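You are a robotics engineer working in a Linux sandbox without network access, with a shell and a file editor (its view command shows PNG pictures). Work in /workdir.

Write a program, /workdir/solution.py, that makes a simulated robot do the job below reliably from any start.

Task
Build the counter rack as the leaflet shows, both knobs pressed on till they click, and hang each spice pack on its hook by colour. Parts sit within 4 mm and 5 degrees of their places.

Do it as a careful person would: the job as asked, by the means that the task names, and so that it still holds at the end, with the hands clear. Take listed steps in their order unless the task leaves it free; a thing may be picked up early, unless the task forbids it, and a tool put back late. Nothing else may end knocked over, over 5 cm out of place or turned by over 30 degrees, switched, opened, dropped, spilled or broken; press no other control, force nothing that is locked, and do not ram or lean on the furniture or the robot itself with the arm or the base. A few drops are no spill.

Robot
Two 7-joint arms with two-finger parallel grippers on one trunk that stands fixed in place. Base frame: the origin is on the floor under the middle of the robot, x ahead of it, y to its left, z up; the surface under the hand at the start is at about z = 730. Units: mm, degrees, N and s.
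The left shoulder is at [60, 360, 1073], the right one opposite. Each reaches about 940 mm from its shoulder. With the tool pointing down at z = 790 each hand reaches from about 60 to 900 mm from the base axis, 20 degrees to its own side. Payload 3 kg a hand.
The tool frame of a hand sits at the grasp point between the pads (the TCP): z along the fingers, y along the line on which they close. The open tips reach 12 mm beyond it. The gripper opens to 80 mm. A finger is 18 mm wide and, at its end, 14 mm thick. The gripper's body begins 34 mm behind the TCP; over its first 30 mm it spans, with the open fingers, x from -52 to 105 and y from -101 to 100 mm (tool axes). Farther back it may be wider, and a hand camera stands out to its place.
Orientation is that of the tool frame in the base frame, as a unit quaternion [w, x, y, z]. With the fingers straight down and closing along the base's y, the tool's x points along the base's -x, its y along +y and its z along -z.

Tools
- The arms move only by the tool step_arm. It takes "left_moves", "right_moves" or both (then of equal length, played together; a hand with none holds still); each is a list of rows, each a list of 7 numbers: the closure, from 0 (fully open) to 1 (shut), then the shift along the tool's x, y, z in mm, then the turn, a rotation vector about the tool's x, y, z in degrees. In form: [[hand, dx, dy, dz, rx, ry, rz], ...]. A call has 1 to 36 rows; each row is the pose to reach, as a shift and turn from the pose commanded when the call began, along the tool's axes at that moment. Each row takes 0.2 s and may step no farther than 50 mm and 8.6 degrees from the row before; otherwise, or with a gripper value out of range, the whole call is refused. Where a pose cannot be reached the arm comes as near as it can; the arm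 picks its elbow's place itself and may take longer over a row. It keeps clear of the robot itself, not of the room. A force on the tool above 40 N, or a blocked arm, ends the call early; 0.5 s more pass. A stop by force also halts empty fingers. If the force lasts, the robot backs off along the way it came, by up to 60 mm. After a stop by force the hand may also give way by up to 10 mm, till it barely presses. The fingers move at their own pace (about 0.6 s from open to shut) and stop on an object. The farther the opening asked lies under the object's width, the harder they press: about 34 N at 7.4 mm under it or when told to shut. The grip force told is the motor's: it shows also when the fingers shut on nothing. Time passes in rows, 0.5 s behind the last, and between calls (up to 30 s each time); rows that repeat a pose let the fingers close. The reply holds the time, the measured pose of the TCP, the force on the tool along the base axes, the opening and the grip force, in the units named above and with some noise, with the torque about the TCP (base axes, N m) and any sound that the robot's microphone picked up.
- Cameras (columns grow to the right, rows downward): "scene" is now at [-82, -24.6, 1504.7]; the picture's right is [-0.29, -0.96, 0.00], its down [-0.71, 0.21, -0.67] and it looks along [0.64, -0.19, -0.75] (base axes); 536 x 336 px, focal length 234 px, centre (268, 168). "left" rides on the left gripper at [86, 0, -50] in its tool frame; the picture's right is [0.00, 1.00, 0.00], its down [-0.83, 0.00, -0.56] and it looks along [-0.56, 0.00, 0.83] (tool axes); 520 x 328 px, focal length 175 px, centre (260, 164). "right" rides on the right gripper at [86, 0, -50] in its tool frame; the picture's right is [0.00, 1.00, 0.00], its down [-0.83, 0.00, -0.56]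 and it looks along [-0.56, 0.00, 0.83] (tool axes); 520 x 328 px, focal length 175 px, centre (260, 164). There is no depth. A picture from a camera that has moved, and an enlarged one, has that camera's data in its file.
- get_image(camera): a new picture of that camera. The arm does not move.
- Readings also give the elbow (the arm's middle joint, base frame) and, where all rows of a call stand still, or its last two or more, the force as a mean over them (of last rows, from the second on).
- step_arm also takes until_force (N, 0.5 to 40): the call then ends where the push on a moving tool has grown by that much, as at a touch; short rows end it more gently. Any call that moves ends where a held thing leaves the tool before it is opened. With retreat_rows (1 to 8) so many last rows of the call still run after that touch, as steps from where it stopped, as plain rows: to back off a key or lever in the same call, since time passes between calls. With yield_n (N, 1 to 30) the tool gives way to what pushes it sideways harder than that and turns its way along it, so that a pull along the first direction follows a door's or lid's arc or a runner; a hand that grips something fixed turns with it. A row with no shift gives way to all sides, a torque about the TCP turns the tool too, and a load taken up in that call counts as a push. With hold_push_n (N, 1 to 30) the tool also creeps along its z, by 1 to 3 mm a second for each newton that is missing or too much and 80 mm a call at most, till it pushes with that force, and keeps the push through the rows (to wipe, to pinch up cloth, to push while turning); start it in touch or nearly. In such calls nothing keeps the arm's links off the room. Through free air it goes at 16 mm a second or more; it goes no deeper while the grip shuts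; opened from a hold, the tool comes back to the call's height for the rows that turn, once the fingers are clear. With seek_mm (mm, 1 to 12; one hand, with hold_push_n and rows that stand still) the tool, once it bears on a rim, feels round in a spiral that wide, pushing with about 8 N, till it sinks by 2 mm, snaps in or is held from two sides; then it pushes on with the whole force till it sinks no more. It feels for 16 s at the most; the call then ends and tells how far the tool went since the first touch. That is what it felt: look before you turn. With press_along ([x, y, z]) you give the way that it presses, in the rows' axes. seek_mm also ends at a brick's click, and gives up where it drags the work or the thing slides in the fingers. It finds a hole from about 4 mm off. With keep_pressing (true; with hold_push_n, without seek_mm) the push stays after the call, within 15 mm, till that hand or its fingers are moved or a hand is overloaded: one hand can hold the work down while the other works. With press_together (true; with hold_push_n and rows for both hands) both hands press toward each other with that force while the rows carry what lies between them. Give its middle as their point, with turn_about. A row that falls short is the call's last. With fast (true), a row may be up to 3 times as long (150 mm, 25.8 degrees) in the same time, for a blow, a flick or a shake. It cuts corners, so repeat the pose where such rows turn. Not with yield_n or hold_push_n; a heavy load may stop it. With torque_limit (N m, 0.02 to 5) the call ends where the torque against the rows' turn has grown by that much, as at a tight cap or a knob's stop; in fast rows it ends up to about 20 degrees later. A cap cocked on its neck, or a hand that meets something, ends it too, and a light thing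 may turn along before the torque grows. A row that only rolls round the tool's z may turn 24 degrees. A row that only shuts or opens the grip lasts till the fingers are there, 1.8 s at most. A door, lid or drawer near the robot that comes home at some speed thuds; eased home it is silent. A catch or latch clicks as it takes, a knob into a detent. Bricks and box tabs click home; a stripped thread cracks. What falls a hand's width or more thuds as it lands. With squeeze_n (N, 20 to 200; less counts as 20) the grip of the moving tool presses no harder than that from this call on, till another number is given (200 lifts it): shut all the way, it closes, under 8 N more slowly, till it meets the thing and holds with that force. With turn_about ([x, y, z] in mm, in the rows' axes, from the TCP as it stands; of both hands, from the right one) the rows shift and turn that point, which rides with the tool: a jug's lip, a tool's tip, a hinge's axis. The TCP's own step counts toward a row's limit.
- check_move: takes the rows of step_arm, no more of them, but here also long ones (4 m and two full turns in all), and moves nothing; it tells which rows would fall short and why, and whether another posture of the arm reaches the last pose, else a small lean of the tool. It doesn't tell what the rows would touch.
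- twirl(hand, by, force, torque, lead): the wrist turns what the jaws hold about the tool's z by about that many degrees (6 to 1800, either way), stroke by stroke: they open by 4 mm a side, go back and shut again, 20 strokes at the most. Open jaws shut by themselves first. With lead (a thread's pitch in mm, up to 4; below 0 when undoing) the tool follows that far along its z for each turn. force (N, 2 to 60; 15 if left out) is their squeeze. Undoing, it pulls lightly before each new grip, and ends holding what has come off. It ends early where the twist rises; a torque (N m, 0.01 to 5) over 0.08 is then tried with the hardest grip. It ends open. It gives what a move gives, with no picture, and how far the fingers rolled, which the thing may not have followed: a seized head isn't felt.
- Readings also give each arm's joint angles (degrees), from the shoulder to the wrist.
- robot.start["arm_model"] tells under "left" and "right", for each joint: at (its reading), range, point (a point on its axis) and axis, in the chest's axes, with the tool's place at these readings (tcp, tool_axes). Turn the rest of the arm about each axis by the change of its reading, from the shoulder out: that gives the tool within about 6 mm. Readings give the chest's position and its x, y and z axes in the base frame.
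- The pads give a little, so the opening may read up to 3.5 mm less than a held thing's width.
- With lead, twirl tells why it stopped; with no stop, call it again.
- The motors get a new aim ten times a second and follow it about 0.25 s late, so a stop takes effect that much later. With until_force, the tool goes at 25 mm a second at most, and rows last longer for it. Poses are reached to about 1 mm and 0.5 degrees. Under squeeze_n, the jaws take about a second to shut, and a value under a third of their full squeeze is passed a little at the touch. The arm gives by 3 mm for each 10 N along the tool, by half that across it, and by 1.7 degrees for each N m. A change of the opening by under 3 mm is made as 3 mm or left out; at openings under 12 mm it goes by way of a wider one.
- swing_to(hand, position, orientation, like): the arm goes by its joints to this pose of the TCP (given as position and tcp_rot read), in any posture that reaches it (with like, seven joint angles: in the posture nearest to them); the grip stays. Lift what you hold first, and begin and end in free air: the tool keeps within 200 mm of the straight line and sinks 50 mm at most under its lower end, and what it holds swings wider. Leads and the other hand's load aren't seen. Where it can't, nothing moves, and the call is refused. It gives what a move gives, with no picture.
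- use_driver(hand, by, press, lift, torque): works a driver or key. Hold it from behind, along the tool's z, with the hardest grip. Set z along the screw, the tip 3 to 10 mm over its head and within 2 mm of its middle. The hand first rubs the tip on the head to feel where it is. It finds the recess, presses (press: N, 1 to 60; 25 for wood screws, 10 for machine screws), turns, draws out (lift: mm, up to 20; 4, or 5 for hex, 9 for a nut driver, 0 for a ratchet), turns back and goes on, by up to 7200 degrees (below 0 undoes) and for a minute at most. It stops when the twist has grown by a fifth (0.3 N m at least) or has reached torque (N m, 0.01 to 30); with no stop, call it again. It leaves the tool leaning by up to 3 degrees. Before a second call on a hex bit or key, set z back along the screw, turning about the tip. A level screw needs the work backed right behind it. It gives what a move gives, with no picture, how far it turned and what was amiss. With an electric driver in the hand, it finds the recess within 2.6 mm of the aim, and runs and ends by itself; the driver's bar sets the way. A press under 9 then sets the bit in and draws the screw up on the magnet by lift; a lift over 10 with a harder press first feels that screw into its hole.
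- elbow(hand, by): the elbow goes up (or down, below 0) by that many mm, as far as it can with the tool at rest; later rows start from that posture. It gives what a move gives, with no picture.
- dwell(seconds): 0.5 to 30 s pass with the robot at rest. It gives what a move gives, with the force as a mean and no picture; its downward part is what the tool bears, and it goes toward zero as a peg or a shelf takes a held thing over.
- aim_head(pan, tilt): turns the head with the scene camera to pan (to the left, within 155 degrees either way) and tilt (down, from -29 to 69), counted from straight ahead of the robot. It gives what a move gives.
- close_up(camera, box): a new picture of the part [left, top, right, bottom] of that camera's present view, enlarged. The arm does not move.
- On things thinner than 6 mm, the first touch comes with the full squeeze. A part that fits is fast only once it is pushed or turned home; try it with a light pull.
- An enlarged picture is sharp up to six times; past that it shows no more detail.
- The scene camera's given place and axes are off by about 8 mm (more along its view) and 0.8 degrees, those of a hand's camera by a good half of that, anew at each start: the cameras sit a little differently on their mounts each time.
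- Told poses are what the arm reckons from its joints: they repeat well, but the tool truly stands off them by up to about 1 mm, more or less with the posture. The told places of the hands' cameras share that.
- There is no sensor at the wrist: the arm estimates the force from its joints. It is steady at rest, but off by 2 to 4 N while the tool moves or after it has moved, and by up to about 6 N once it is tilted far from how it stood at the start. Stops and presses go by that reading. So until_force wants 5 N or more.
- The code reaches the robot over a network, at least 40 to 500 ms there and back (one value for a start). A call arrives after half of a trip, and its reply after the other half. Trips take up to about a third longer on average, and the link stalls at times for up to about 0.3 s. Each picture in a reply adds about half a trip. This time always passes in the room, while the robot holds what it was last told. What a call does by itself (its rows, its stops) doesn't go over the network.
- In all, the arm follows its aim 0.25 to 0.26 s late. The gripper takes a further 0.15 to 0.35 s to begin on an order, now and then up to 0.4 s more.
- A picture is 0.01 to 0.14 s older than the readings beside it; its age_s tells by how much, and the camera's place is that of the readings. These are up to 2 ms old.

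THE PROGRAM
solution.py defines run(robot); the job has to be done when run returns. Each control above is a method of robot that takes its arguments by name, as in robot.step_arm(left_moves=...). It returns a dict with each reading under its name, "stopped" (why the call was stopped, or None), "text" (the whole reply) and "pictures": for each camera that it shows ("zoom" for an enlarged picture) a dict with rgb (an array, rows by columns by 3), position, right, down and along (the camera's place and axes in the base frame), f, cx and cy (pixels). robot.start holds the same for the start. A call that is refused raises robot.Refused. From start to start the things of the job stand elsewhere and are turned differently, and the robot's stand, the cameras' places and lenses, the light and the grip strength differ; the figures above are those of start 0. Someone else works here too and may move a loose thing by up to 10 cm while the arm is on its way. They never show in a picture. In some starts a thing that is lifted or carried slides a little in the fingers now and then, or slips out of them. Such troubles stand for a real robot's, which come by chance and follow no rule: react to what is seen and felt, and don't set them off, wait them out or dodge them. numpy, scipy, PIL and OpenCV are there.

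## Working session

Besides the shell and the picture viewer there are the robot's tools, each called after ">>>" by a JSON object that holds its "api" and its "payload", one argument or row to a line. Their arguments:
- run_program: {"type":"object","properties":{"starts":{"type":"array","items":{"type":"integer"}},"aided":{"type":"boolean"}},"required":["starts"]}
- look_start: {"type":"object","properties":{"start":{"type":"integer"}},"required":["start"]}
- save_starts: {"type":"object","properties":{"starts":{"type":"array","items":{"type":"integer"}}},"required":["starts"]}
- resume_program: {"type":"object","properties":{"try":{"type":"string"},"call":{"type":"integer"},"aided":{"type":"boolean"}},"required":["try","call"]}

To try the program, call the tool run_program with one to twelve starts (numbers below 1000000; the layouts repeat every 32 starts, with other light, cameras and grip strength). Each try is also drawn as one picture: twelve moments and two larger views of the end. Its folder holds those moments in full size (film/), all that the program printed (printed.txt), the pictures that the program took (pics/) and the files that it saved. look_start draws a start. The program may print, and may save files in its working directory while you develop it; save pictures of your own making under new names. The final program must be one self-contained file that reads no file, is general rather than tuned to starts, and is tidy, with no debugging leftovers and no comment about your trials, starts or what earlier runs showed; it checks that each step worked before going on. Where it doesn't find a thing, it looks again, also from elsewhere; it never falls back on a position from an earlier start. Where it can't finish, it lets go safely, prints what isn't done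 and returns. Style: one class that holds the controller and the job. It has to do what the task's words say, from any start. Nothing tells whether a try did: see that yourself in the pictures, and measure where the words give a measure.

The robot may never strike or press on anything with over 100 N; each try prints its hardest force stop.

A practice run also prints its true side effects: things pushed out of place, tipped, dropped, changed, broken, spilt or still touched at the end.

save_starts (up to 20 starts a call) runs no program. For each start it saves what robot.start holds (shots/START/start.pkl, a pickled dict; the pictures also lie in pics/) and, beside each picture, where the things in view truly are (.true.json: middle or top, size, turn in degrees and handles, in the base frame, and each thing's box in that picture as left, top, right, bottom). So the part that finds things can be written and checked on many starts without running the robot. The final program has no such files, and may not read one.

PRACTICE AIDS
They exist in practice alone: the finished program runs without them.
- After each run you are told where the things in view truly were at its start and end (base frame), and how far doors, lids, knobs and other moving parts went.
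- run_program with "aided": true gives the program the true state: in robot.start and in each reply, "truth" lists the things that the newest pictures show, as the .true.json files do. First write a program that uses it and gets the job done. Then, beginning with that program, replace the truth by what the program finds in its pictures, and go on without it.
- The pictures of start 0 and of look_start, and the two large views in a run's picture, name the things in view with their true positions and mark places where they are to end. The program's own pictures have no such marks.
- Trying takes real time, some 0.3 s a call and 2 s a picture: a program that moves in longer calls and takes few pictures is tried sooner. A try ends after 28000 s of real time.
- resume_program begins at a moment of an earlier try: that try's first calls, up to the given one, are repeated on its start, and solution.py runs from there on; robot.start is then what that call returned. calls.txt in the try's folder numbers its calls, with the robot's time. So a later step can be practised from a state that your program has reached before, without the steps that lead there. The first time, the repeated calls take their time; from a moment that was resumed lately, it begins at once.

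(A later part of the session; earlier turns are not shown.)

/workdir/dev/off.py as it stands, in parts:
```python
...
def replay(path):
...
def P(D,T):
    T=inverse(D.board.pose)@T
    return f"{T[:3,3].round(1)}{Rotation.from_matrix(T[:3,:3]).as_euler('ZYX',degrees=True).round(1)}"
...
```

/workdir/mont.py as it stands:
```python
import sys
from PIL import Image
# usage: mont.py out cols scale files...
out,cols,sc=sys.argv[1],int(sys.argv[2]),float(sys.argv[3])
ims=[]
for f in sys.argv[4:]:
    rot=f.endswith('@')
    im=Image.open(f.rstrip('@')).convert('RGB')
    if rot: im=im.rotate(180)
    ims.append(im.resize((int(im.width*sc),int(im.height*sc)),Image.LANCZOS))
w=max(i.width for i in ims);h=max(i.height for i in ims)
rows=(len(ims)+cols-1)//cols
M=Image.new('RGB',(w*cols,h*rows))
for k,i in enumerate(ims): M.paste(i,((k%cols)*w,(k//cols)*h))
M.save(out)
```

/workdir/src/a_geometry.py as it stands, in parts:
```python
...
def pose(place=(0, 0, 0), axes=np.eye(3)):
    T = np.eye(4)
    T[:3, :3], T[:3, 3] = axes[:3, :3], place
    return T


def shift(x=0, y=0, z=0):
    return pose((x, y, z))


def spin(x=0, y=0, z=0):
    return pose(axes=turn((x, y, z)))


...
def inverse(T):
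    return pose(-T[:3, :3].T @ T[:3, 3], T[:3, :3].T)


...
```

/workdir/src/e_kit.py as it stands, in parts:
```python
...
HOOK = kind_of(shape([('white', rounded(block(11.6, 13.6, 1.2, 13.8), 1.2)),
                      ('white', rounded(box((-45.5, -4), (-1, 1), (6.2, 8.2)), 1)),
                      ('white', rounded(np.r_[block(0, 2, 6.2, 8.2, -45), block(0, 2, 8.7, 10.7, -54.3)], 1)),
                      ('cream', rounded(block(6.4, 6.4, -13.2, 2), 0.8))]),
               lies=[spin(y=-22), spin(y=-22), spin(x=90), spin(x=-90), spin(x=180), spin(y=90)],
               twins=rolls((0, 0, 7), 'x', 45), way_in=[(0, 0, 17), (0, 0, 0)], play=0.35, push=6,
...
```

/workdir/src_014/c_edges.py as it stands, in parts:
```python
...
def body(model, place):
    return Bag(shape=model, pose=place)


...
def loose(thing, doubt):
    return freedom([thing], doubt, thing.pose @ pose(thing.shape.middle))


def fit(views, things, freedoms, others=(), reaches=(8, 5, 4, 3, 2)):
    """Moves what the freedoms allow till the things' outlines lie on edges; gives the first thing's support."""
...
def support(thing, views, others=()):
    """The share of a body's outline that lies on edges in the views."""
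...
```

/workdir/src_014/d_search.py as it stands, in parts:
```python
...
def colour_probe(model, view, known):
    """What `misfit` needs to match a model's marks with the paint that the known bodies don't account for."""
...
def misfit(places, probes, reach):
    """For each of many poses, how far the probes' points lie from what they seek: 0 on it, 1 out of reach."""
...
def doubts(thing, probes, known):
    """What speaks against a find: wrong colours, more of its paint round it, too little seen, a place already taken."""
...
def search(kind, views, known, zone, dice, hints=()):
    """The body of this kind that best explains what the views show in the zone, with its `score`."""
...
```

>>> {"api": "run_program", "payload": {
  "starts": [15,16,43,10,0,3,5,6]
}}

```text
start 15: the program ran to its end; ended at 1775 s after 1053 calls; force stops 0; side effects: rack knob b on the floor; picture: runs/026_start15/film.png
truly, at the start (base frame, mm): rack post middle [520.0, -15.0, 833.0], turned -90.0 degrees; rack post middle [520.0, -445.0, 833.0], turned -90.0 degrees; hook rail middle [329.0, -171.0, 757.0], turned -88.0 degrees; display hook middle [431.0, -5.0, 756.0], turned -90.0 degrees; pepper pack middle [360.0, -470.0, 802.0], turned -90.0 degrees; display hook middle [346.0, 50.0, 756.0], turned -90.0 degrees; turmeric pack middle [450.0, -470.0, 802.0], turned -90.0 degrees; display hook middle [467.0, 71.0, 745.0], turned -75.0 degrees; chilli pack middle [360.0, -558.0, 802.0], turned -90.0 degrees; display hook middle [366.0, 177.0, 745.0], turned 173.0 degrees; cinnamon pack middle [450.0, -558.0, 802.0], turned -90.0 degrees; card sign middle [555.0, -230.0, 767.0], turned -90.0 degrees; post knob middle [313.0, 13.0, 750.0], turned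 42.0 degrees; counter rack leaflet middle [711.0, -257.0, 863.0], turned -89.0 degrees; rack foot middle [447.0, -230.0, 763.0], turned -90.0 degrees; counter rack work board middle [405.0, -230.0, 753.0], turned -90.0 degrees
truly, at the end (base frame, mm): rack post middle [476.0, -91.0, 837.0], turned -57.0 degrees; rack post middle [475.0, -371.0, 837.0], turned 154.0 degrees; hook rail middle [476.0, -231.0, 921.0], turned -90.0 degrees; display hook middle [431.0, -5.0, 756.0], turned -90.0 degrees; pepper pack middle [360.0, -470.0, 802.0], turned -90.0 degrees; display hook middle [345.0, 49.0, 756.0], turned -90.0 degrees; turmeric pack middle [450.0, -470.0, 802.0], turned -90.0 degrees; display hook middle [467.0, 71.0, 745.0], turned -75.0 degrees; chilli pack middle [360.0, -558.0, 802.0], turned -90.0 degrees; display hook middle [366.0, 177.0, 745.0], turned 173.0 degrees; cinnamon pack middle [450.0, -558.0, 802.0], turned -90.0 degrees; card sign middle [555.0, -389.0, 767.0], turned -90.0 degrees; post knob middle [476.0, -91.0, 930.0], turned 83.0 degrees; label card middle [550.0, 755.0, 761.0], its own corners [[516.0, 786.0, 760.0], [534.0, 711.0, 760.0], [585.0, 723.0, 760.0], [566.0, 799.0, 760.0]], 100% lying open; marker pen middle [560.0, 580.0, 769.0], turned -172.0 degrees; label card middle [550.0, 855.0, 761.0], its own corners [[533.0, 898.0, 760.0], [517.0, 822.0, 760.0], [568.0, 811.0, 760.0], [584.0, 887.0, 760.0]], 100% lying open
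truly, parts that move: kitchen scale tare button slides from 0 (shut) to 2 (open) mm: -0 at the start, -0 to -0 on the way, -0 at the end
Traceback (most recent call last):
  File "solution.py", line 1943, in run
    try: s.build()
         ~~~~~~~^^
  File "solution.py", line 1772, in build
    step()
    ~~~~^^
  File "solution.py", line 1820, in <lambda>
    old = getattr(RackBuilder, name); setattr(RackBuilder, name, lambda self, *a, **k: f(old, self, *a, **k))
                                                                                       ~^^^^^^^^^^^^^^^^^^^^
  File "solution.py", line 1922, in _step
    if len(_S.events) > MAXEV: raise KeyError('too many events')
                               ^^^^^^^^^^^^^^^^^^^^^^^^^^^^^^^^^
KeyError: 'too many events'

3077s cpu 258 laid knob r; rail: part slipped out of fingers; laid rail r; right knob: part slipped out of fingers; right knob: part is not to be found; right knob: part is not to be found; right knob: there is no free way for hand; right knob: part is not to be found; right knob: part is not to be found; right knob: part is not to be found; right knob: part is not to be found; right knob: part is not to be found; right knob: part is not to be found

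start 16: the program ran to its end; ended at 823 s after 478 calls; force stops 0; side effects: none; picture: runs/026_start16/film.png
truly, at the start (base frame, mm): rack post middle [570.0, -65.0, 833.0], turned -90.0 degrees; rack post middle [570.0, -495.0, 833.0], turned -90.0 degrees; hook rail middle [346.0, -280.0, 765.0], turned -90.0 degrees; display hook middle [481.0, -55.0, 756.0], turned -90.0 degrees; pepper pack middle [410.0, -520.0, 802.0], turned -90.0 degrees; display hook middle [415.0, -3.0, 752.0], turned -128.0 degrees; turmeric pack middle [500.0, -520.0, 802.0], turned -90.0 degrees; display hook middle [589.0, 64.0, 745.0], turned -162.0 degrees; chilli pack middle [410.0, -608.0, 802.0], turned -90.0 degrees; display hook middle [431.0, 120.0, 745.0], turned -37.0 degrees; cinnamon pack middle [500.0, -608.0, 802.0], turned -90.0 degrees; card sign middle [605.0, -280.0, 767.0], turned -90.0 degrees; post knob middle [378.0, -96.0, 750.0], turned 98.0 degrees; post knob middle [305.0, -483.0, 750.0], turned -93.0 degrees; rack foot middle [497.0, -280.0, 763.0], turned -90.0 degrees; counter rack work board middle [455.0, -280.0, 753.0], turned -90.0 degrees
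truly, at the end (base frame, mm): rack post middle [525.0, -140.0, 837.0], turned 13.0 degrees; rack post middle [525.0, -420.0, 837.0], turned 57.0 degrees; hook rail middle [525.0, -280.0, 921.0], turned -90.0 degrees; display hook middle [495.0, -184.0, 918.0], turned -90.0 degrees; pepper pack middle [490.0, -184.0, 871.0], turned -90.0 degrees; display hook middle [495.0, -247.0, 918.0], turned -90.0 degrees; turmeric pack middle [493.0, -247.0, 871.0], turned -87.0 degrees; display hook middle [495.0, -311.0, 918.0], turned -90.0 degrees; chilli pack middle [492.0, -312.0, 871.0], turned -91.0 degrees; display hook middle [495.0, -376.0, 918.0], turned -90.0 degrees; cinnamon pack middle [491.0, -376.0, 871.0], turned -91.0 degrees; card sign middle [532.0, -280.0, 948.0], turned -90.0 degrees; post knob middle [524.0, -140.0, 930.0], turned 145.0 degrees; post knob middle [525.0, -420.0, 930.0], turned 37.0 degrees; label card middle [600.0, 705.0, 761.0], its own corners [[566.0, 736.0, 760.0], [584.0, 661.0, 760.0], [635.0, 673.0, 760.0], [616.0, 749.0, 760.0]], 100% lying open
truly, parts that move: kitchen scale tare button slides from 0 (shut) to 2 (open) mm: -0 at the start, -0 to -0 on the way, -0 at the end
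The rack is built and the packs hang on it.
1707s cpu 132 laid knob r

start 43: the program ran to its end; ended at 840 s after 488 calls; force stops 0; side effects: none; picture: runs/026_start43/film.png
truly, at the start (base frame, mm): rack post middle [620.0, -15.0, 833.0], turned -90.0 degrees; rack post middle [620.0, -445.0, 833.0], turned -90.0 degrees; hook rail middle [334.0, -427.0, 757.0], turned 91.0 degrees; display hook middle [531.0, -5.0, 756.0], turned -90.0 degrees; pepper pack middle [460.0, -470.0, 802.0], turned -90.0 degrees; display hook middle [446.0, 50.0, 756.0], turned -90.0 degrees; turmeric pack middle [550.0, -470.0, 802.0], turned -90.0 degrees; display hook middle [571.0, 76.0, 745.0], turned -96.0 degrees; chilli pack middle [460.0, -558.0, 802.0], turned -90.0 degrees; display hook middle [540.0, 153.0, 745.0], turned 159.0 degrees; cinnamon pack middle [550.0, -558.0, 802.0], turned -90.0 degrees; card sign middle [655.0, -230.0, 767.0], turned -90.0 degrees; post knob middle [351.0, -66.0, 750.0], turned 173.0 degrees; post knob middle [439.0, -390.0, 750.0], turned -49.0 degrees; rack foot middle [548.0, -230.0, 763.0], turned -90.0 degrees; counter rack work board middle [505.0, -230.0, 753.0], turned -90.0 degrees
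truly, at the end (base frame, mm): rack post middle [575.0, -90.0, 837.0], turned -108.0 degrees; rack post middle [575.0, -370.0, 837.0], turned -41.0 degrees; hook rail middle [575.0, -230.0, 921.0], turned -90.0 degrees; display hook middle [544.0, -326.0, 918.0], turned -90.0 degrees; pepper pack middle [541.0, -134.0, 871.0], turned -90.0 degrees; display hook middle [545.0, -135.0, 918.0], turned -90.0 degrees; turmeric pack middle [541.0, -198.0, 871.0], turned -90.0 degrees; display hook middle [544.0, -199.0, 918.0], turned -90.0 degrees; chilli pack middle [541.0, -263.0, 871.0], turned -90.0 degrees; display hook middle [544.0, -263.0, 918.0], turned -90.0 degrees; cinnamon pack middle [539.0, -326.0, 870.0], turned -90.0 degrees; card sign middle [581.0, -230.0, 948.0], turned -90.0 degrees; post knob middle [574.0, -90.0, 930.0], turned -153.0 degrees; post knob middle [574.0, -370.0, 930.0], turned -17.0 degrees
truly, parts that move: kitchen scale tare button slides from 0 (shut) to 2 (open) mm: -0 at the start, -0 to -0 on the way, -0 at the end
The rack is built and the packs hang on it.
1701s cpu 143 right knob: a pose is out of reach; hook 1: fingers did not close on part as planned

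start 10: the program ran to its end; ended at 1091 s after 478 calls; force stops 0; side effects: none; picture: runs/026_start10/film.png
truly, at the start (base frame, mm): rack post middle [720.0, -115.0, 833.0], turned -90.0 degrees; rack post middle [720.0, -545.0, 833.0], turned -90.0 degrees; hook rail middle [539.0, -348.0, 757.0], turned 80.0 degrees; display hook middle [675.0, -101.0, 748.0], turned 87.0 degrees; pepper pack middle [560.0, -570.0, 802.0], turned -90.0 degrees; display hook middle [528.0, -60.0, 745.0], turned 29.0 degrees; turmeric pack middle [650.0, -570.0, 802.0], turned -90.0 degrees; display hook middle [666.0, -28.0, 745.0], turned -79.0 degrees; chilli pack middle [560.0, -658.0, 802.0], turned -90.0 degrees; display hook middle [605.0, 60.0, 745.0], turned -146.0 degrees; cinnamon pack middle [650.0, -658.0, 802.0], turned -90.0 degrees; card sign middle [755.0, -330.0, 767.0], turned -90.0 degrees; post knob middle [457.0, -95.0, 750.0], turned 41.0 degrees; post knob middle [477.0, -605.0, 750.0], turned -2.0 degrees; kitchen scale tare button middle [764.0, 295.0, 779.0], slid to -0.0 (shut 0.0, open 2.0); counter rack work board middle [605.0, -330.0, 753.0], turned -90.0 degrees
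truly, at the end (base frame, mm): rack post middle [675.0, -190.0, 837.0], turned -21.0 degrees; rack post middle [675.0, -470.0, 837.0], turned 91.0 degrees; hook rail middle [676.0, -330.0, 921.0], turned -90.0 degrees; display hook middle [476.0, 17.0, 748.0], turned -32.0 degrees; pepper pack middle [560.0, -570.0, 802.0], turned -90.0 degrees; display hook middle [646.0, -298.0, 920.0], turned -90.0 degrees; turmeric pack middle [650.0, -570.0, 802.0], turned -90.0 degrees; display hook middle [646.0, -234.0, 920.0], turned -90.0 degrees; chilli pack middle [560.0, -658.0, 802.0], turned -90.0 degrees; display hook middle [646.0, -361.0, 920.0], turned -90.0 degrees; cinnamon pack middle [650.0, -658.0, 802.0], turned -90.0 degrees; card sign middle [753.0, -489.0, 767.0], turned -90.0 degrees; post knob middle [675.0, -190.0, 930.0], turned 71.0 degrees; post knob middle [675.0, -470.0, 930.0], turned 96.0 degrees
truly, parts that move: kitchen scale tare button slides from 0 (shut) to 2 (open) mm: -0 at the start, -0 to -0 on the way, -0 at the end
Not done: hook 4, green pack, yellow pack, red pack, blue pack, sign (no good grip was found).
2036s cpu 192 laid hook r; laid hook r; laid hook r; laid hook r; laid hook r; laid hook r; laid hook r; laid hook r; laid hook r; hook 4: part is no longer where it was seen; laid hook r; laid hook r

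start 0: the program ran to its end; ended at 887 s after 544 calls; force stops 0; side effects: none; picture: runs/026_start0/film.png
truly, at the start (base frame, mm): rack post middle [620.0, -65.0, 833.0], turned -90.0 degrees; rack post middle [620.0, -495.0, 833.0], turned -90.0 degrees; hook rail middle [396.0, -280.0, 765.0], turned -90.0 degrees; display hook middle [531.0, -55.0, 756.0], turned -90.0 degrees; pepper pack middle [460.0, -520.0, 802.0], turned -90.0 degrees; display hook middle [445.0, 26.0, 745.0], turned 13.0 degrees; turmeric pack middle [550.0, -520.0, 802.0], turned -90.0 degrees; display hook middle [556.0, 0.0, 753.0], turned -36.0 degrees; chilli pack middle [460.0, -608.0, 802.0], turned -90.0 degrees; display hook middle [506.0, 136.0, 745.0], turned -115.0 degrees; cinnamon pack middle [550.0, -608.0, 802.0], turned -90.0 degrees; card sign middle [655.0, -280.0, 767.0], turned -90.0 degrees; post knob middle [393.0, -25.0, 750.0], turned 77.0 degrees; post knob middle [331.0, -415.0, 750.0], turned -167.0 degrees; kitchen scale tare button middle [664.0, 345.0, 779.0], slid to -0.0 (shut 0.0, open 2.0); rack foot middle [548.0, -280.0, 763.0], turned -90.0 degrees
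truly, at the end (base frame, mm): rack post middle [575.0, -140.0, 837.0], turned -42.0 degrees; rack post middle [575.0, -420.0, 837.0], turned 0.0 degrees; hook rail middle [575.0, -280.0, 921.0], turned -90.0 degrees; display hook middle [545.0, -184.0, 918.0], turned -90.0 degrees; pepper pack middle [541.0, -184.0, 871.0], turned -90.0 degrees; display hook middle [545.0, -311.0, 918.0], turned -90.0 degrees; turmeric pack middle [542.0, -247.0, 871.0], turned -90.0 degrees; display hook middle [545.0, -247.0, 918.0], turned -90.0 degrees; chilli pack middle [542.0, -311.0, 871.0], turned -89.0 degrees; display hook middle [545.0, -375.0, 918.0], turned -90.0 degrees; cinnamon pack middle [543.0, -376.0, 871.0], turned -90.0 degrees; card sign middle [582.0, -279.0, 948.0], turned -90.0 degrees; post knob middle [575.0, -140.0, 930.0], turned 76.0 degrees; post knob middle [575.0, -420.0, 930.0], turned -34.0 degrees
truly, parts that move: kitchen scale tare button slides from 0 (shut) to 2 (open) mm: -0 at the start, -0 to -0 on the way, -0 at the end
The rack is built and the packs hang on it.
1802s cpu 151 draw_out_sign: hand cannot get at part; laid knob r; left knob: part slipped out of fingers; hook 4: part slipped out of fingers; short

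start 3: the program ran to its end; ended at 781 s after 485 calls; force stops 0; side effects: none; picture: runs/026_start3/film.png
truly, at the start (base frame, mm): rack post middle [620.0, -65.0, 833.0], turned -90.0 degrees; rack post middle [620.0, -495.0, 833.0], turned -90.0 degrees; hook rail middle [396.0, -280.0, 765.0], turned -90.0 degrees; display hook middle [522.0, -59.0, 753.0], turned 98.0 degrees; pepper pack middle [460.0, -520.0, 802.0], turned -90.0 degrees; display hook middle [446.0, 0.0, 756.0], turned -90.0 degrees; turmeric pack middle [550.0, -520.0, 802.0], turned -90.0 degrees; display hook middle [555.0, 59.0, 745.0], turned 161.0 degrees; chilli pack middle [460.0, -608.0, 802.0], turned -90.0 degrees; display hook middle [446.0, 55.0, 756.0], turned -90.0 degrees; cinnamon pack middle [550.0, -608.0, 802.0], turned -90.0 degrees; card sign middle [655.0, -280.0, 767.0], turned -90.0 degrees; post knob middle [442.0, -129.0, 750.0], turned 159.0 degrees; post knob middle [423.0, -472.0, 750.0], turned -113.0 degrees; rack foot middle [548.0, -280.0, 763.0], turned -90.0 degrees; counter rack work board middle [505.0, -280.0, 753.0], turned -90.0 degrees
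truly, at the end (base frame, mm): rack post middle [575.0, -141.0, 837.0], turned -52.0 degrees; rack post middle [575.0, -421.0, 837.0], turned 62.0 degrees; hook rail middle [575.0, -281.0, 921.0], turned -90.0 degrees; display hook middle [545.0, -185.0, 918.0], turned -90.0 degrees; pepper pack middle [541.0, -184.0, 871.0], turned -90.0 degrees; display hook middle [545.0, -248.0, 918.0], turned -90.0 degrees; turmeric pack middle [541.0, -249.0, 871.0], turned -90.0 degrees; display hook middle [545.0, -313.0, 918.0], turned -90.0 degrees; chilli pack middle [542.0, -313.0, 871.0], turned -90.0 degrees; display hook middle [545.0, -377.0, 918.0], turned -90.0 degrees; cinnamon pack middle [541.0, -377.0, 871.0], turned -90.0 degrees; card sign middle [582.0, -281.0, 948.0], turned -90.0 degrees; post knob middle [574.0, -140.0, 930.0], turned -169.0 degrees; post knob middle [575.0, -420.0, 930.0], turned -97.0 degrees
truly, parts that move: kitchen scale tare button slides from 0 (shut) to 2 (open) mm: -0 at the start, -0 to -0 on the way, -0 at the end
The rack is built and the packs hang on it.
1657s cpu 123

start 5: the program ran to its end; ended at 839 s after 463 calls; force stops 0; side effects: none; picture: runs/026_start5/film.png
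truly, at the start (base frame, mm): rack post middle [670.0, -65.0, 833.0], turned -90.0 degrees; rack post middle [670.0, -495.0, 833.0], turned -90.0 degrees; hook rail middle [433.0, -312.0, 764.0], turned 115.0 degrees; display hook middle [623.0, -37.0, 745.0], turned 81.0 degrees; pepper pack middle [510.0, -520.0, 802.0], turned -90.0 degrees; display hook middle [477.0, -15.0, 748.0], turned -68.0 degrees; turmeric pack middle [600.0, -520.0, 802.0], turned -90.0 degrees; display hook middle [607.0, 67.0, 745.0], turned 32.0 degrees; chilli pack middle [510.0, -608.0, 802.0], turned -90.0 degrees; display hook middle [570.0, 143.0, 745.0], turned 80.0 degrees; cinnamon pack middle [600.0, -608.0, 802.0], turned -90.0 degrees; card sign middle [705.0, -280.0, 767.0], turned -90.0 degrees; post knob middle [417.0, -26.0, 750.0], turned 176.0 degrees; post knob middle [435.0, -485.0, 750.0], turned -90.0 degrees; rack foot middle [597.0, -280.0, 763.0], turned -90.0 degrees; counter rack work board middle [555.0, -280.0, 753.0], turned -90.0 degrees
truly, at the end (base frame, mm): rack post middle [625.0, -140.0, 837.0], turned -56.0 degrees; rack post middle [624.0, -420.0, 837.0], turned 36.0 degrees; hook rail middle [625.0, -280.0, 921.0], turned -90.0 degrees; display hook middle [595.0, -183.0, 918.0], turned -90.0 degrees; pepper pack middle [591.0, -183.0, 871.0], turned -91.0 degrees; display hook middle [595.0, -375.0, 918.0], turned -90.0 degrees; turmeric pack middle [592.0, -248.0, 871.0], turned -90.0 degrees; display hook middle [595.0, -248.0, 918.0], turned -90.0 degrees; chilli pack middle [592.0, -312.0, 871.0], turned -91.0 degrees; display hook middle [595.0, -312.0, 918.0], turned -90.0 degrees; cinnamon pack middle [591.0, -375.0, 871.0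], turned -90.0 degrees; card sign middle [631.0, -280.0, 948.0], turned -90.0 degrees; post knob middle [624.0, -140.0, 930.0], turned -114.0 degrees; post knob middle [624.0, -420.0, 930.0], turned 6.0 degrees
truly, parts that move: kitchen scale tare button slides from 0 (shut) to 2 (open) mm: -0 at the start, -0 to -0 on the way, -0 at the end
The rack is built and the packs hang on it.
1695s cpu 133

start 6: the program ran to its end; ended at 796 s after 492 calls; force stops 0; side effects: none; picture: runs/026_start6/film.png
truly, at the start (base frame, mm): rack post middle [720.0, -65.0, 833.0], turned -90.0 degrees; rack post middle [720.0, -495.0, 833.0], turned -90.0 degrees; hook rail middle [521.0, -261.0, 761.0], turned 96.0 degrees; display hook middle [631.0, -55.0, 756.0], turned -90.0 degrees; pepper pack middle [560.0, -520.0, 802.0], turned -90.0 degrees; display hook middle [479.0, -3.0, 745.0], turned -56.0 degrees; turmeric pack middle [650.0, -520.0, 802.0], turned -90.0 degrees; display hook middle [593.0, -7.0, 753.0], turned -74.0 degrees; chilli pack middle [560.0, -608.0, 802.0], turned -90.0 degrees; display hook middle [606.0, 68.0, 745.0], turned 25.0 degrees; cinnamon pack middle [650.0, -608.0, 802.0], turned -90.0 degrees; card sign middle [755.0, -280.0, 767.0], turned -90.0 degrees; post knob middle [469.0, -67.0, 750.0], turned -104.0 degrees; post knob middle [456.0, -414.0, 750.0], turned 97.0 degrees; counter rack work board middle [605.0, -280.0, 753.0], turned -90.0 degrees; rack foot middle [648.0, -280.0, 763.0], turned -90.0 degrees
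truly, at the end (base frame, mm): rack post middle [675.0, -140.0, 837.0], turned 20.0 degrees; rack post middle [675.0, -420.0, 837.0], turned 102.0 degrees; hook rail middle [675.0, -280.0, 921.0], turned -90.0 degrees; display hook middle [645.0, -184.0, 918.0], turned -90.0 degrees; pepper pack middle [642.0, -183.0, 871.0], turned -90.0 degrees; display hook middle [645.0, -312.0, 918.0], turned -90.0 degrees; turmeric pack middle [644.0, -248.0, 871.0], turned -90.0 degrees; display hook middle [645.0, -248.0, 918.0], turned -90.0 degrees; chilli pack middle [641.0, -312.0, 871.0], turned -90.0 degrees; display hook middle [645.0, -376.0, 918.0], turned -90.0 degrees; cinnamon pack middle [639.0, -377.0, 871.0], turned -90.0 degrees; card sign middle [682.0, -280.0, 948.0], turned -90.0 degrees; post knob middle [675.0, -140.0, 930.0], turned -79.0 degrees; post knob middle [675.0, -420.0, 930.0], turned 178.0 degrees
truly, parts that move: kitchen scale tare button slides from 0 (shut) to 2 (open) mm: -0 at the start, -0 to -0 on the way, -0 at the end
The rack is built and the packs hang on it.
1650s cpu 132 rail: fingers did not close on part as planned
```

```bash
cd /workdir && sed -n '/===== right knob/,$p' runs/026_start15/log.txt | cut -c1-200 | head -16; echo; grep -B7 "slipped" runs/026_start0/log.txt | cut -c1-200; grep -B7 -m1 "slipped" runs/026_start15/log.txt | cut -c1-200; echo;  sed -n '/===== hook 4/,$p' runs/026_start10/log.txt | grep -v "=====\|locate\|measure" | cut -c1-170 | head -50
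```

```text
 928 c233 ===== right knob
 946 c239   search knob 0.91 [-175.5 359.1  -1.6][-134.3  -0.1  -0.1]
 946 c239 locate d035 knob
 952 c239 plan seat 59 5.0s right w 20 [-175.5  357.1   15.6] y91 l[15.  0.] 38 22 -> [  26.7 -141.5  198.6] y72 l[14. -5.] 30 32
 963 c241   measure d036 0.94 [] 1 free [0.1 2.6 0.8 5.2 0.2 0.8] base 
 971 c246   grip 19.4 [-0.1, 1.1, 1.4] [ 51.  36.  22. 130.  65.  -4. -90.]
 981 c247   lose knob [-71.7 270.1 223.8][87.3 -3.3 -0.8]
 981 c247     step_arm  stopped in row 20 (right hand): the held thing left the tool; the comm : thud [-0.6, 1.7, 0.4] [-72.1 267.  240.9] y87 l[18. -2.]
 981 c247     travel failed [-175.   358.7   15.7] y91 l[20.  1.] [ 51.  36.  22. 130.  65.  -4. -90.] -> [  26.4 -141.3  232.6] y72 l[14. -5.] at [-72.1 267.  240.9] y87 l[18. -2.] [ 62.  -5. -11. 14
 981 c247 TROUBLE RuntimeError('the part slipped out of the fingers')
 983 c248     step_arm   : thud [-1.2, 0.8, 0.3] [-73.  257.  269.4] y87 l[18. -2.]
 986 c250     swing [ 59. -12. -10. 142.  14.  36. -49.] -> [ 48. -12.   1. 142.  18.  37. -51.]
 986 c250 ===== review
 996 c252     swing [-22. -28. -30. 143. -15.  62.  12.] -> [-55. -24.  -0. 144.   0.  60.  -0.]
1015 c259   measure d037 0.95 [] 4 free [-1.1  1.  -0.8 -2.4  0.2  0.9] base [-0.   0.7 -0.5 -0.1 -0.   0.2]
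1015 c259   offset left knob 0.33 [-0.3 -0.6 -1.1  0.8 -0.5  0. ]

 690 c169 locate d024 knob
 695 c169 plan seat 35 3.7s right w 20 [-155.1  254.6   16.4] y108 l[-0.  0.] 38 13 -> [ 27.5 140.  198.6] y106 l[0. 0.] 30 16
 705 c171   measure d025 0.97 [] 1 free [ 0.1  0.4  0.1 -1.1 -0.5  0.9] base 
 712 c176   grip 19.2 [-0.2, -1.9, 1.0] [ 55.  27.  -8. 140.   9.  14. -69.]
 715 c177   lose knob [-155.1 254.8  74.8][108.4  1.4 -0.2]
 715 c177     step_arm  stopped in row 6 (right hand): the held thing left the tool; the comma  [-1.4, -0.3, 0.8] [-155.2  255.2   92.3] y108 l[-1. -1.]
 715 c177     travel failed [-155.4  255.2   16.3] y108 l[-1. -0.] [ 55.  27.  -8. 140.   9.  14. -69.] -> [ 27.5 140.  232.6] y106 l[0. 0.] at [-155.2  255.2   92.3] y108 l[-1. -1.] [ 58.  14. -12. 1
 715 c177 TROUBLE RuntimeError('the part slipped out of the fingers')
--
1178 c341 locate d053 hook
1179 c341 plan seat 69 0.7s right w 16 [-28.7 409.9  25.3] y155 l[-10. -20.] 34 16 -> [ 19.  -95.7 194.4] y-180 l[-0. -0.] 26 44
1186 c343   measure d054 0.93 [] 1 free [-0.8  0.3 -0.1 -0.3 -0.5  0.2] base 
1192 c347   grip 15.4 [1.3, 0.0, 1.8] [ 73.  50. -25. 101.  -9.  29. -91.]
1197 c348   lose hook [-21.6 406.2 104.8][-24.8 -23.1 -0.2]
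1197 c348     step_arm  stopped in row 6 (right hand): the held thing left the tool; the comma  [0.4, 1.4, 0.3] [-29.7 410.  116.8] y155 l[-10. -21.]
1197 c348     travel failed [-29.6 410.7  25.4] y155 l[-10. -21.] [ 73.  50. -25. 101.  -9.  29. -91.] -> [ 19.  -95.6 231.4] y-180 l[-0. -0.] at [-29.7 410.  116.8] y155 l[-10. -21.] [ 76.  39. -28. 
1197 c348 TROUBLE RuntimeError('the part slipped out of the fingers')
 603 c138 locate d018 rail
 604 c138 plan seat 115 0.6s right w 28 [-118.3   29.8   14.9] y92 l[-15.  -1.] 46 51 -> [ 27.5 -27.9 179.7] y90 l[-15.   0.] 38 34
 616 c142   measure d019 0.71 [] 2 free [-0.9  2.   0.1  0.1 -0.1  0.1] base 
 626 c147   grip 27.5 [-1.9, 0.4, 2.2] [  6.  18.  20. 158. -61.  23.  -7.]
 634 c148   lose rail [-43.9 38.8 208.5][ 1.7 -0.2 0.3]
 634 c148     step_arm  stopped in row 15 (right hand): the held thing left the tool; the comm : thud [-2.9, 1.6, 1.1] [-43.1  10.9 208.1] y92 l[-15.  -1.]
 634 c148     travel failed [-118.9   31.7   15.2] y93 l[-15.  -1.] [  6.  18.  20. 158. -61.  23.  -7.] -> [ 27.5 -27.9 232.7] y90 l[-15.   0.] at [-43.1  10.9 208.1] y92 l[-15.  -1.] [  6. -17.  21.
 634 c148 TROUBLE RuntimeError('the part slipped out of the fingers')

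1203 c288   search hook 0.68 [ 18. 250.8  7. ][112.7  2.  91. ]
1203 c288 plan seat inf 0.5s
1204 c288 plan lay inf 0.5s
1213 c288 plan makeshift 235 9.1s right w 31.87542206904934 [ 18.1 246.8  17.4] y87 l[-16.  -1.] 49.875422069049336 59 -> [-176.8  373.6   31.6] y4 l[-19. -25.] 41.875422
1242 c293   grip 29.6 [-1.2, 1.2, 0.2] [ 24.  49.   3.  92. -23.  46. -41.]
1286 c304   search hook 0.67 [-164.3 379.6  7.5][29.8 0.3 90.2]
1287 c304 plan seat inf 0.7s
1292 c304 plan lay 141 4.7s right w 14 [-158.6  369.9   22.5] y120 l[13.  8.] 32 16 -> [-151.   371.3   30.2] y90 l[-52.  -0.] 24 85
1314 c311   grip 13.0 [-1.7, 1.5, -1.1] [  45.   37.   -3.  117.   36.   28. -109.]
1339 c317     swing [ 67.  -4. -35. 127. -12.  60. -60.] -> [ 34.  -4.  -2. 128.  -9.  59. -62.]
1350 c321   search hook 0.70 [-150.6 343.6  7.9][-8.8 0.7 90.5]
1350 c321 plan seat inf 0.7s
1356 c321 plan lay 138 5.0s right w 14 [-152.1  332.3   22.9] y81 l[15. -2.] 32 14 -> [-151.   371.3   30.2] y90 l[-52.  -0.] 24 85
1376 c326   grip 13.0 [-1.7, -0.3, 0.4] [ 36.  34.   6. 126.  35.  12. -75.]
1419 c337   search hook 0.61 [-150.  347.1  7.4][-12.  0.4 91.2]
1420 c337 plan seat inf 0.7s
1426 c337 plan lay 139 5.8s right w 14 [-152.3  335.8   22.3] y78 l[16. -3.] 32 14 -> [-151.   371.3   30.2] y90 l[-52.  -0.] 24 85
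1451 c345   grip 13.0 [-1.2, 0.2, 3.3] [ 41.  34.   2. 125.  43.  12. -78.]
1489 c354   search hook 0.71 [-153.9 344.2  7.7][-4.9 0. 90.8]
1490 c354 plan seat inf 0.7s
1495 c354 plan lay 138 4.8s right w 14 [-154.9  332.8   22.6] y85 l[16. -1.] 32 14 -> [-151.   371.3   30.2] y90 l[-52.  -0.] 24 85
1518 c359   grip 13.0 [-1.8, 1.0, 0.9] [ 51.  34.  -8. 123.  55.  18. -93.]
1564 c370   search hook 0.67 [-150.7 346.5  7.6][-8.6 0.2 91. ]
1565 c370 plan seat inf 0.7s
1570 c370 plan lay 139 5.2s right w 14 [-152.4  335.1   22.4] y81 l[16. -2.] 32 14 -> [-151.   371.3   30.2] y90 l[-52.  -0.] 24 85
1591 c375   grip 13.0 [-0.4, -0.6, -0.3] [ 50.  35.  -7. 123.  54.  16. -88.]
1620 c381     swing [ 62.   7. -32. 117.  -5.  56. -94.] -> [ 32.   6.  -1. 116.  -9.  57. -91.]
1631 c385   search hook 0.68 [-149.1 340.3  8. ][-12.  1. 91.]
1632 c385 plan seat inf 0.7s
1640 c385 plan lay 139 6.3s right w 14 [-151.2  329.    22.8] y78 l[16. -2.] 32 14 -> [-151.   371.3   30.2] y90 l[-52.  -0.] 24 85
1663 c390   grip 13.0 [-1.9, -1.0, 0.4] [ 37.  34.   5. 126.  37.  12. -75.]
1712 c401   search hook 0.66 [-150.9 345.9  6.7][-7.6 0.2 90.8]
1712 c401 plan seat inf 0.7s
1718 c401 plan lay 139 5.1s right w 14 [-152.3  334.6   21.6] y82 l[16. -2.] 32 14 -> [-151.   371.3   30.2] y90 l[-52.  -0.] 24 84
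1740 c406   grip 13.0 [-1.9, 1.2, 1.0] [ 46.  34.  -3. 124.  50.  14. -87.]
1769 c412     swing [ 66.  -3. -34. 127. -10.  60. -63.] -> [ 47.  -3. -15. 127.  -9.  60. -64.]
1779 c416   search hook 0.68 [-150.6 343.9  7.7][-11.  0.7 89.6]
1780 c416 plan seat inf 0.7s
1786 c416 plan lay 137 6.1s right w 14 [-152.6  332.9   22.8] y79 l[14. -2.] 32 13 -> [-151.   371.3   30.2] y90 l[-52.  -0.] 24 85
1806 c421   grip 13.0 [-0.7, -0.1, -0.6] [ 43.  34.  -1. 125.  46.  14. -81.]
1849 c432   search hook 0.65 [-150.  347.8  8. ][-14.  0.1 90.4]
1850 c432 plan seat inf 0.7s
1855 c432 plan lay 137 5.0s right w 14 [-152.7  336.8   23. ] y76 l[15. -4.] 32 13 -> [-151.   371.3   30.2] y90 l[-52.  -0.] 24 85
1867 c434   lose hook [-150.6 347.7  8. ][-14.  0.2 90.4]
1867 c434 TROUBLE RuntimeError('the part is no longer where it was seen')
1874 c437     swing [ 60.  -2. -23. 129.  14.  41. -48.] -> [ 60.  -2. -23. 129.  14.  41. -48.]
1887 c442   search hook 0.72 [-140.3 262.6  8.9][ 1.5 1. 89.4]
1887 c442 survey d066 [-174.2  353.    20. ] missing []
1902 c447   search hook 0.72 [-140.  263.3  7.2][ 1.7 0.5 89.6]
1902 c447 plan seat inf 0.7s
```

```bash
cd /workdir && grep -B5 -A7 "did not close" runs/026_start43/log.txt runs/026_start6/log.txt -h | grep -v "locate\|=====" | cut -c1-170; sed -n '/draw_out_sign/,/===== draw_out_knob/p' runs/026_start0/log.txt | cut -c1-170 | tail -22; grep -h -A6 "plan lay" runs/02[24]_start{8,12}/log.txt 2>/dev/null| grep -v "locate\|=====\|measure" | cut -c1-170 | head -30
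```

```text
 794 c208 plan seat inf 1.5s
 809 c208 plan lay 329 14.5s right w 16 [  2.5 224.2  30.8] y180 l[  1. -29.] 34 45 -> [-168.1  365.7   18.2] y-135 l[-20.  20.] 26 277
 833 c210   measure d034 0.67 [] 1 free [ 0.6  1.1  0.  -0.9  2.5 -0.2] base 
 840 c213   grip 21.1 [-1.1, 0.8, -1.1] [ 41.  38.  -9. 118. -71.   9. -75.]
 843 c214 TROUBLE RuntimeError('the fingers did not close on the part as planned')
 849 c217     swing [  30.    2.    9.  127.  -31.   33. -118.] -> [  30.    2.    9.  127.  -31.   33. -118.]
 859 c222   search hook 0.75 [-77.1 280.4 15.2][-0.3 -0.7 0.5]
 860 c222 plan seat 75 0.7s right w 16 [-80.7 280.3  29.7] y180 l[ 0. -1.] 34 21 -> [ 20.5  96.4 194. ] y-180 l[ 0. -0.] 26 44
 869 c225   measure d036 0.79 [] 2 free [-0.9 -0.3  0.  -1.   0.   0.5] base 
 877 c230   grip 15.4 [0.1, 1.5, -0.5] [  30.   36.   14.  119.  -20.   28. -121.]
--
 529 c126   search rail 0.72 [-126.7  18.2  19.5][-174.5 -24.2  -0. ]
 530 c126 plan seat 69 1.0s right w 28 [-130.3   19.1   17.6] y102 l[-14.  -2.] 46 47 -> [ 27.5  -1.4 177.3] y-90 l[15. -0.] 38 22
 539 c129   measure d019 0.83 [] 2 free [-0.1 -0.8  0.1  0.2 -1.1  0.1] base 
 546 c132   grip 30.9 [0.6, 3.5, 3.5] [ -1.  27.  11. 136. -51.  24. -44.]
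 548 c133 TROUBLE RuntimeError('the fingers did not close on the part as planned')
 555 c136     swing [ -5. -12.  22. 136. -11.  56. -79.] -> [ 18. -11.  -0. 136. -16.  57. -75.]
 573 c142   search rail 0.73 [-123.7  19.1  19.9][-168.5 -29.4  -0.2]
 575 c142 plan seat 77 1.2s right w 28 [-126.6   20.5   20.4] y108 l[-14.   2.] 46 50 -> [ 27.5  -2.1 179.7] y-90 l[15. -0.] 38 22
 584 c145   measure d021 0.89 [] 2 free [ 0.4 -1.   0.2 -0.1 -0.1  0. ] base 
 591 c147   grip 27.5 [0.0, 2.4, -0.1] [  9.  27.   4. 135. -35.  28. -64.]
 211 c44   search hook 0.74 [ 22.7 300.5 14.7][54. -3.6 5.9]
 217 c44   search hook 0.21 [ 164.7 -122.1  20.6][-12.9 46.9 -89.4]
 220 c44   search hook 0.74 [-107.9 328.5  15.2][107.1 -24.8  3. ]
 228 c44   search hook 0.68 [-21.1 406.  15.1][-25.9 -21.6 -0.3]
 230 c44   search knob 0.87 [-217.8 -134.3  0.4][-2.8 1.4 1.2]
 233 c44   search knob 0.75 [-220.4 -133.6  1. ][-26.3 21.8 -0.2]
 236 c44   search knob 0.91 [-154.5 255.  -0.2][-133.9  2.7  0.2]
 239 c44   search knob 0.87 [-217.7 -134.5  0.4][94.1 -0.5 1. ]
 243 c44   search knob 0.78 [-217.7 -134.6  0.3][-30.4 -0.8 -0.7]
 247 c44 survey d003 [-45. 290.  20.] missing []
 288 c49   search sign 0.77 [105.3  0.8 -0.4][-0.  2.8 -0.1]
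 288 c49 locate d004 sign
 289 c49 plan seat inf 0.6s
 289 c49 TROUBLE RuntimeError('the hand cannot get at the part')
 293 c51     swing [  8.  11. -12. 110.  -7.  58. -96.] -> [  1.  11.  -4. 110.  -8.  58. -95.]
 293 c51 ===== draw_out_sign
 314 c58   search sign 0.77 [106.9 -0.4 -1.4][-0.1 0.8 0. ]
 314 c58 locate d005 sign
 316 c58 plan seat 157 2.4s right w 2 [107.8  84.6  47.7] y90 l[0. 1.] 20 62 -> [107.8 -73.   47.7] y90 l[0. 1.] 12 70
 327 c61   measure d006 0.81 [] 2 free [-1.2 -0.1  0.1  0.1  0.5  0.1] base 
 335 c65   grip 1.9 [2.1, -1.8, 1.4] [  6.  38.  10. 110. -10.  34. -68.]
 365 c69 ===== draw_out_knob
1010 c337 plan lay 251 5.3s right w 4 [-44.  249.5  13.3] y34 l[-0.  0.] 22 37 -> [-185.   227.7   28.3] y48 l[-1. 28.] 14 158
1025 c342   grip 3.3 [-2.1, -1.4, 1.3] [ 26.  36.   3. 121.  -5.  23.  -2.]
1054 c352   search hook 0.73 [-170.7 247.6  8.6][ 51.8  0.8 -89.8]
1055 c352 plan seat 192 0.6s right w 14 [-184.9  259.    19.7] y142 l[-28. -35.] 32 54 -> [  24.  -106.9  198. ] y90 l[45. -0.] 24 98
```

```bash
cd /workdir && grep "search hook\|locate.*hook\|survey" runs/026_start43/log.txt | cut -c1-120; python mont.py /tmp/a.png 1 1 runs/026_start43/d033_locate.jpg runs/026_start43/d034_measure.jpg
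```

```text
 150 c44   search hook 0.75 [ 8.2 226.6 15.9][-0.3 1.1 12.4]
 152 c44   search hook 0.78 [-15.6 363.5 14.2][-110.4 -20.5  -7.8]
 156 c44   search hook 0.73 [ 8.2 225.7 15.5][0.1 1.7 3.1]
 158 c44   search hook 0.78 [ 7. 222.9 16.8][ -0.3  1.9 -15.1]
 164 c44   search hook 0.75 [-77.1 278.4 16.2][ -0.7  1. -11.8]
 169 c44   search hook 0.21 [ 166.2 -127.5  24.9][-28.4 36.3 83. ]
 172 c44   search hook 0.71 [ 46.9 305.8 15.3][ -5.6 -22.  13.4]
 185 c44 survey d003 [-45. 290.  20.] missing []
 792 c208   search hook 0.63 [ 7.5 224.3 29.6][  0.1  0.9 -178.8]
 792 c208 locate d033 hook
 859 c222   search hook 0.75 [-77.1 280.4 15.2][-0.3 -0.7 0.5]
 859 c222 locate d035 hook
 944 c254   search hook 0.68 [ 46.3 303.6 13.9][ -5.7 -22.4  0.1]
 944 c254 locate d040 hook
1034 c286   search hook 0.67 [-14.9 362.6 14. ][-110.6 -23.1  -1.1]
1034 c286 locate d045 hook
1129 c317   search hook 0.83 [ 7.2 224.7 15.3][-0.3 -0.3 -0.4]
1129 c317 locate d050 hook
```

View /tmp/a.png

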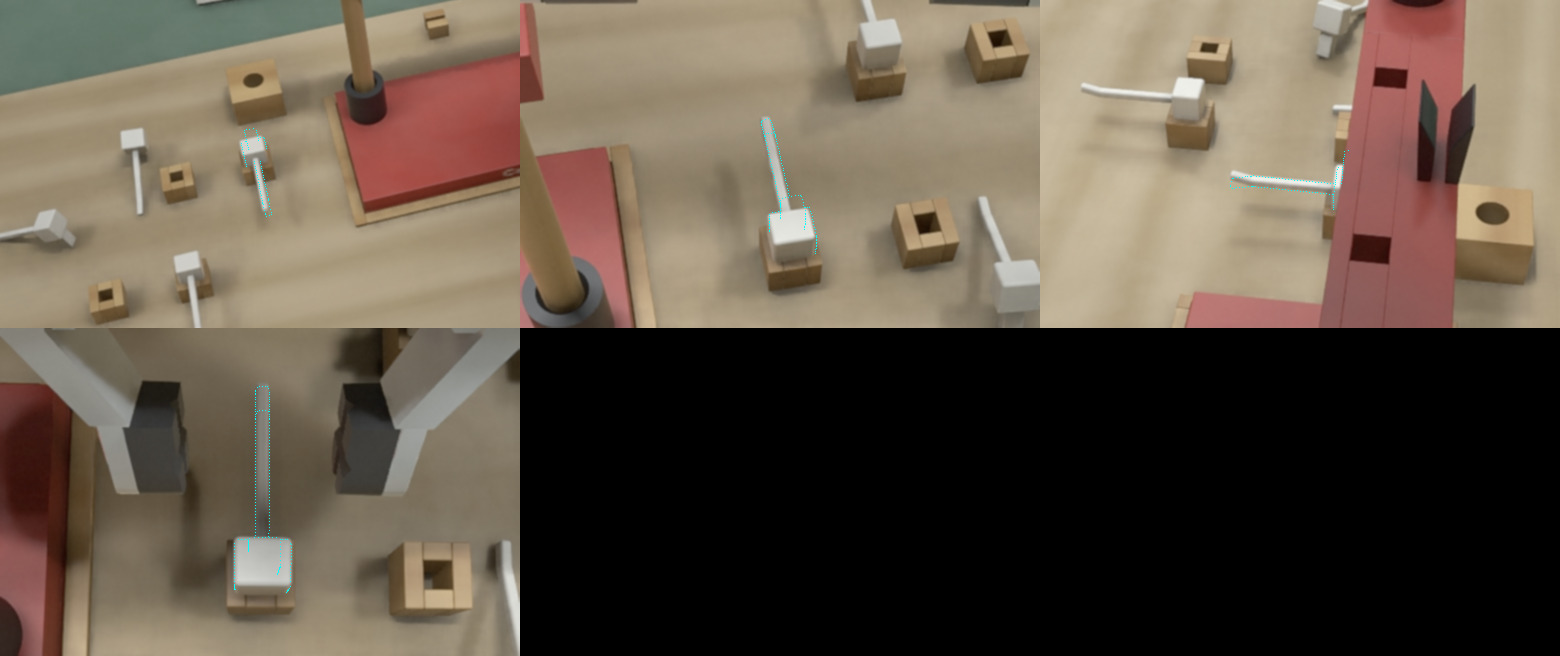

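```bash
cd /workdir/dev && cat > t25.py <<'E'
from off import *
D=replay('../runs/026_start43/d033.pkl'); kind=HOOK; dice=np.random.default_rng(0)
probes=[colour_probe(kind.shape,v,D.bodies) for v in D.views]
for h in (shift(7.5,225,16),shift(7.5,225,0),inverse(D.board.pose)@D.hint,shift(7.5,224.3,29.6)@spin(x=180)):
    t=body(kind.shape,D.board.pose@h); c=misfit(t.pose[None],probes,5); q=fit(D.views,[t],[loose(t,(3,6))],D.bodies,reaches=(6,4,3,2))
    print(P(D,D.board.pose@h),c,round(q,2),P(D,t.pose),round(doubts(t,probes,D.bodies),2),[round(support(t,[v],D.bodies),2) for v in D.views])
for k in range(4):
    f=search(kind,D.views,D.bodies,D.zone,dice,[D.hint]); print(round(f.score,2),P(D,f.pose))
E
python t25.py
```

```text
[  7.5 225.   16. ][0. 0. 0.] [0.19] 0.89 [  7.6 224.6  15.2][-0.5 -0.6  1.6] 0.09 [np.float64(0.64), np.float64(0.44), np.float64(0.6)]
[  7.5 225.    0. ][0. 0. 0.] [0.37] 0.57 [  6.9 226.9  -3.2][-0.3  0.1  8.8] 0.9 [np.float64(0.48), np.float64(0.75), np.float64(0.39)]
[  7.  222.9  16.8][ -0.3   1.9 -15.1] [0.19] 0.77 [  6.7 223.9  14.9][-0.4  4.  -0.5] 0.16 [np.float64(0.27), np.float64(0.64), np.float64(0.48)]
[  7.5 224.3  29.6][  0.   0. 180.] [0.18] 0.73 [  7.5 224.2  29.5][  -0.     1.2 -178.6] 0.11 [np.float64(0.38), np.float64(0.48), np.float64(0.61)]
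0.63 [  7.4 224.3  29.6][  -0.1    0.4 -178.6]
0.63 [  7.5 224.2  29.6][  -0.1    0.6 -178.4]
0.63 [  7.5 224.3  29.8][  -0.2    0.3 -179.8]
0.62 [  7.6 224.2  29.5][   0.1    1.5 -178.6]
```

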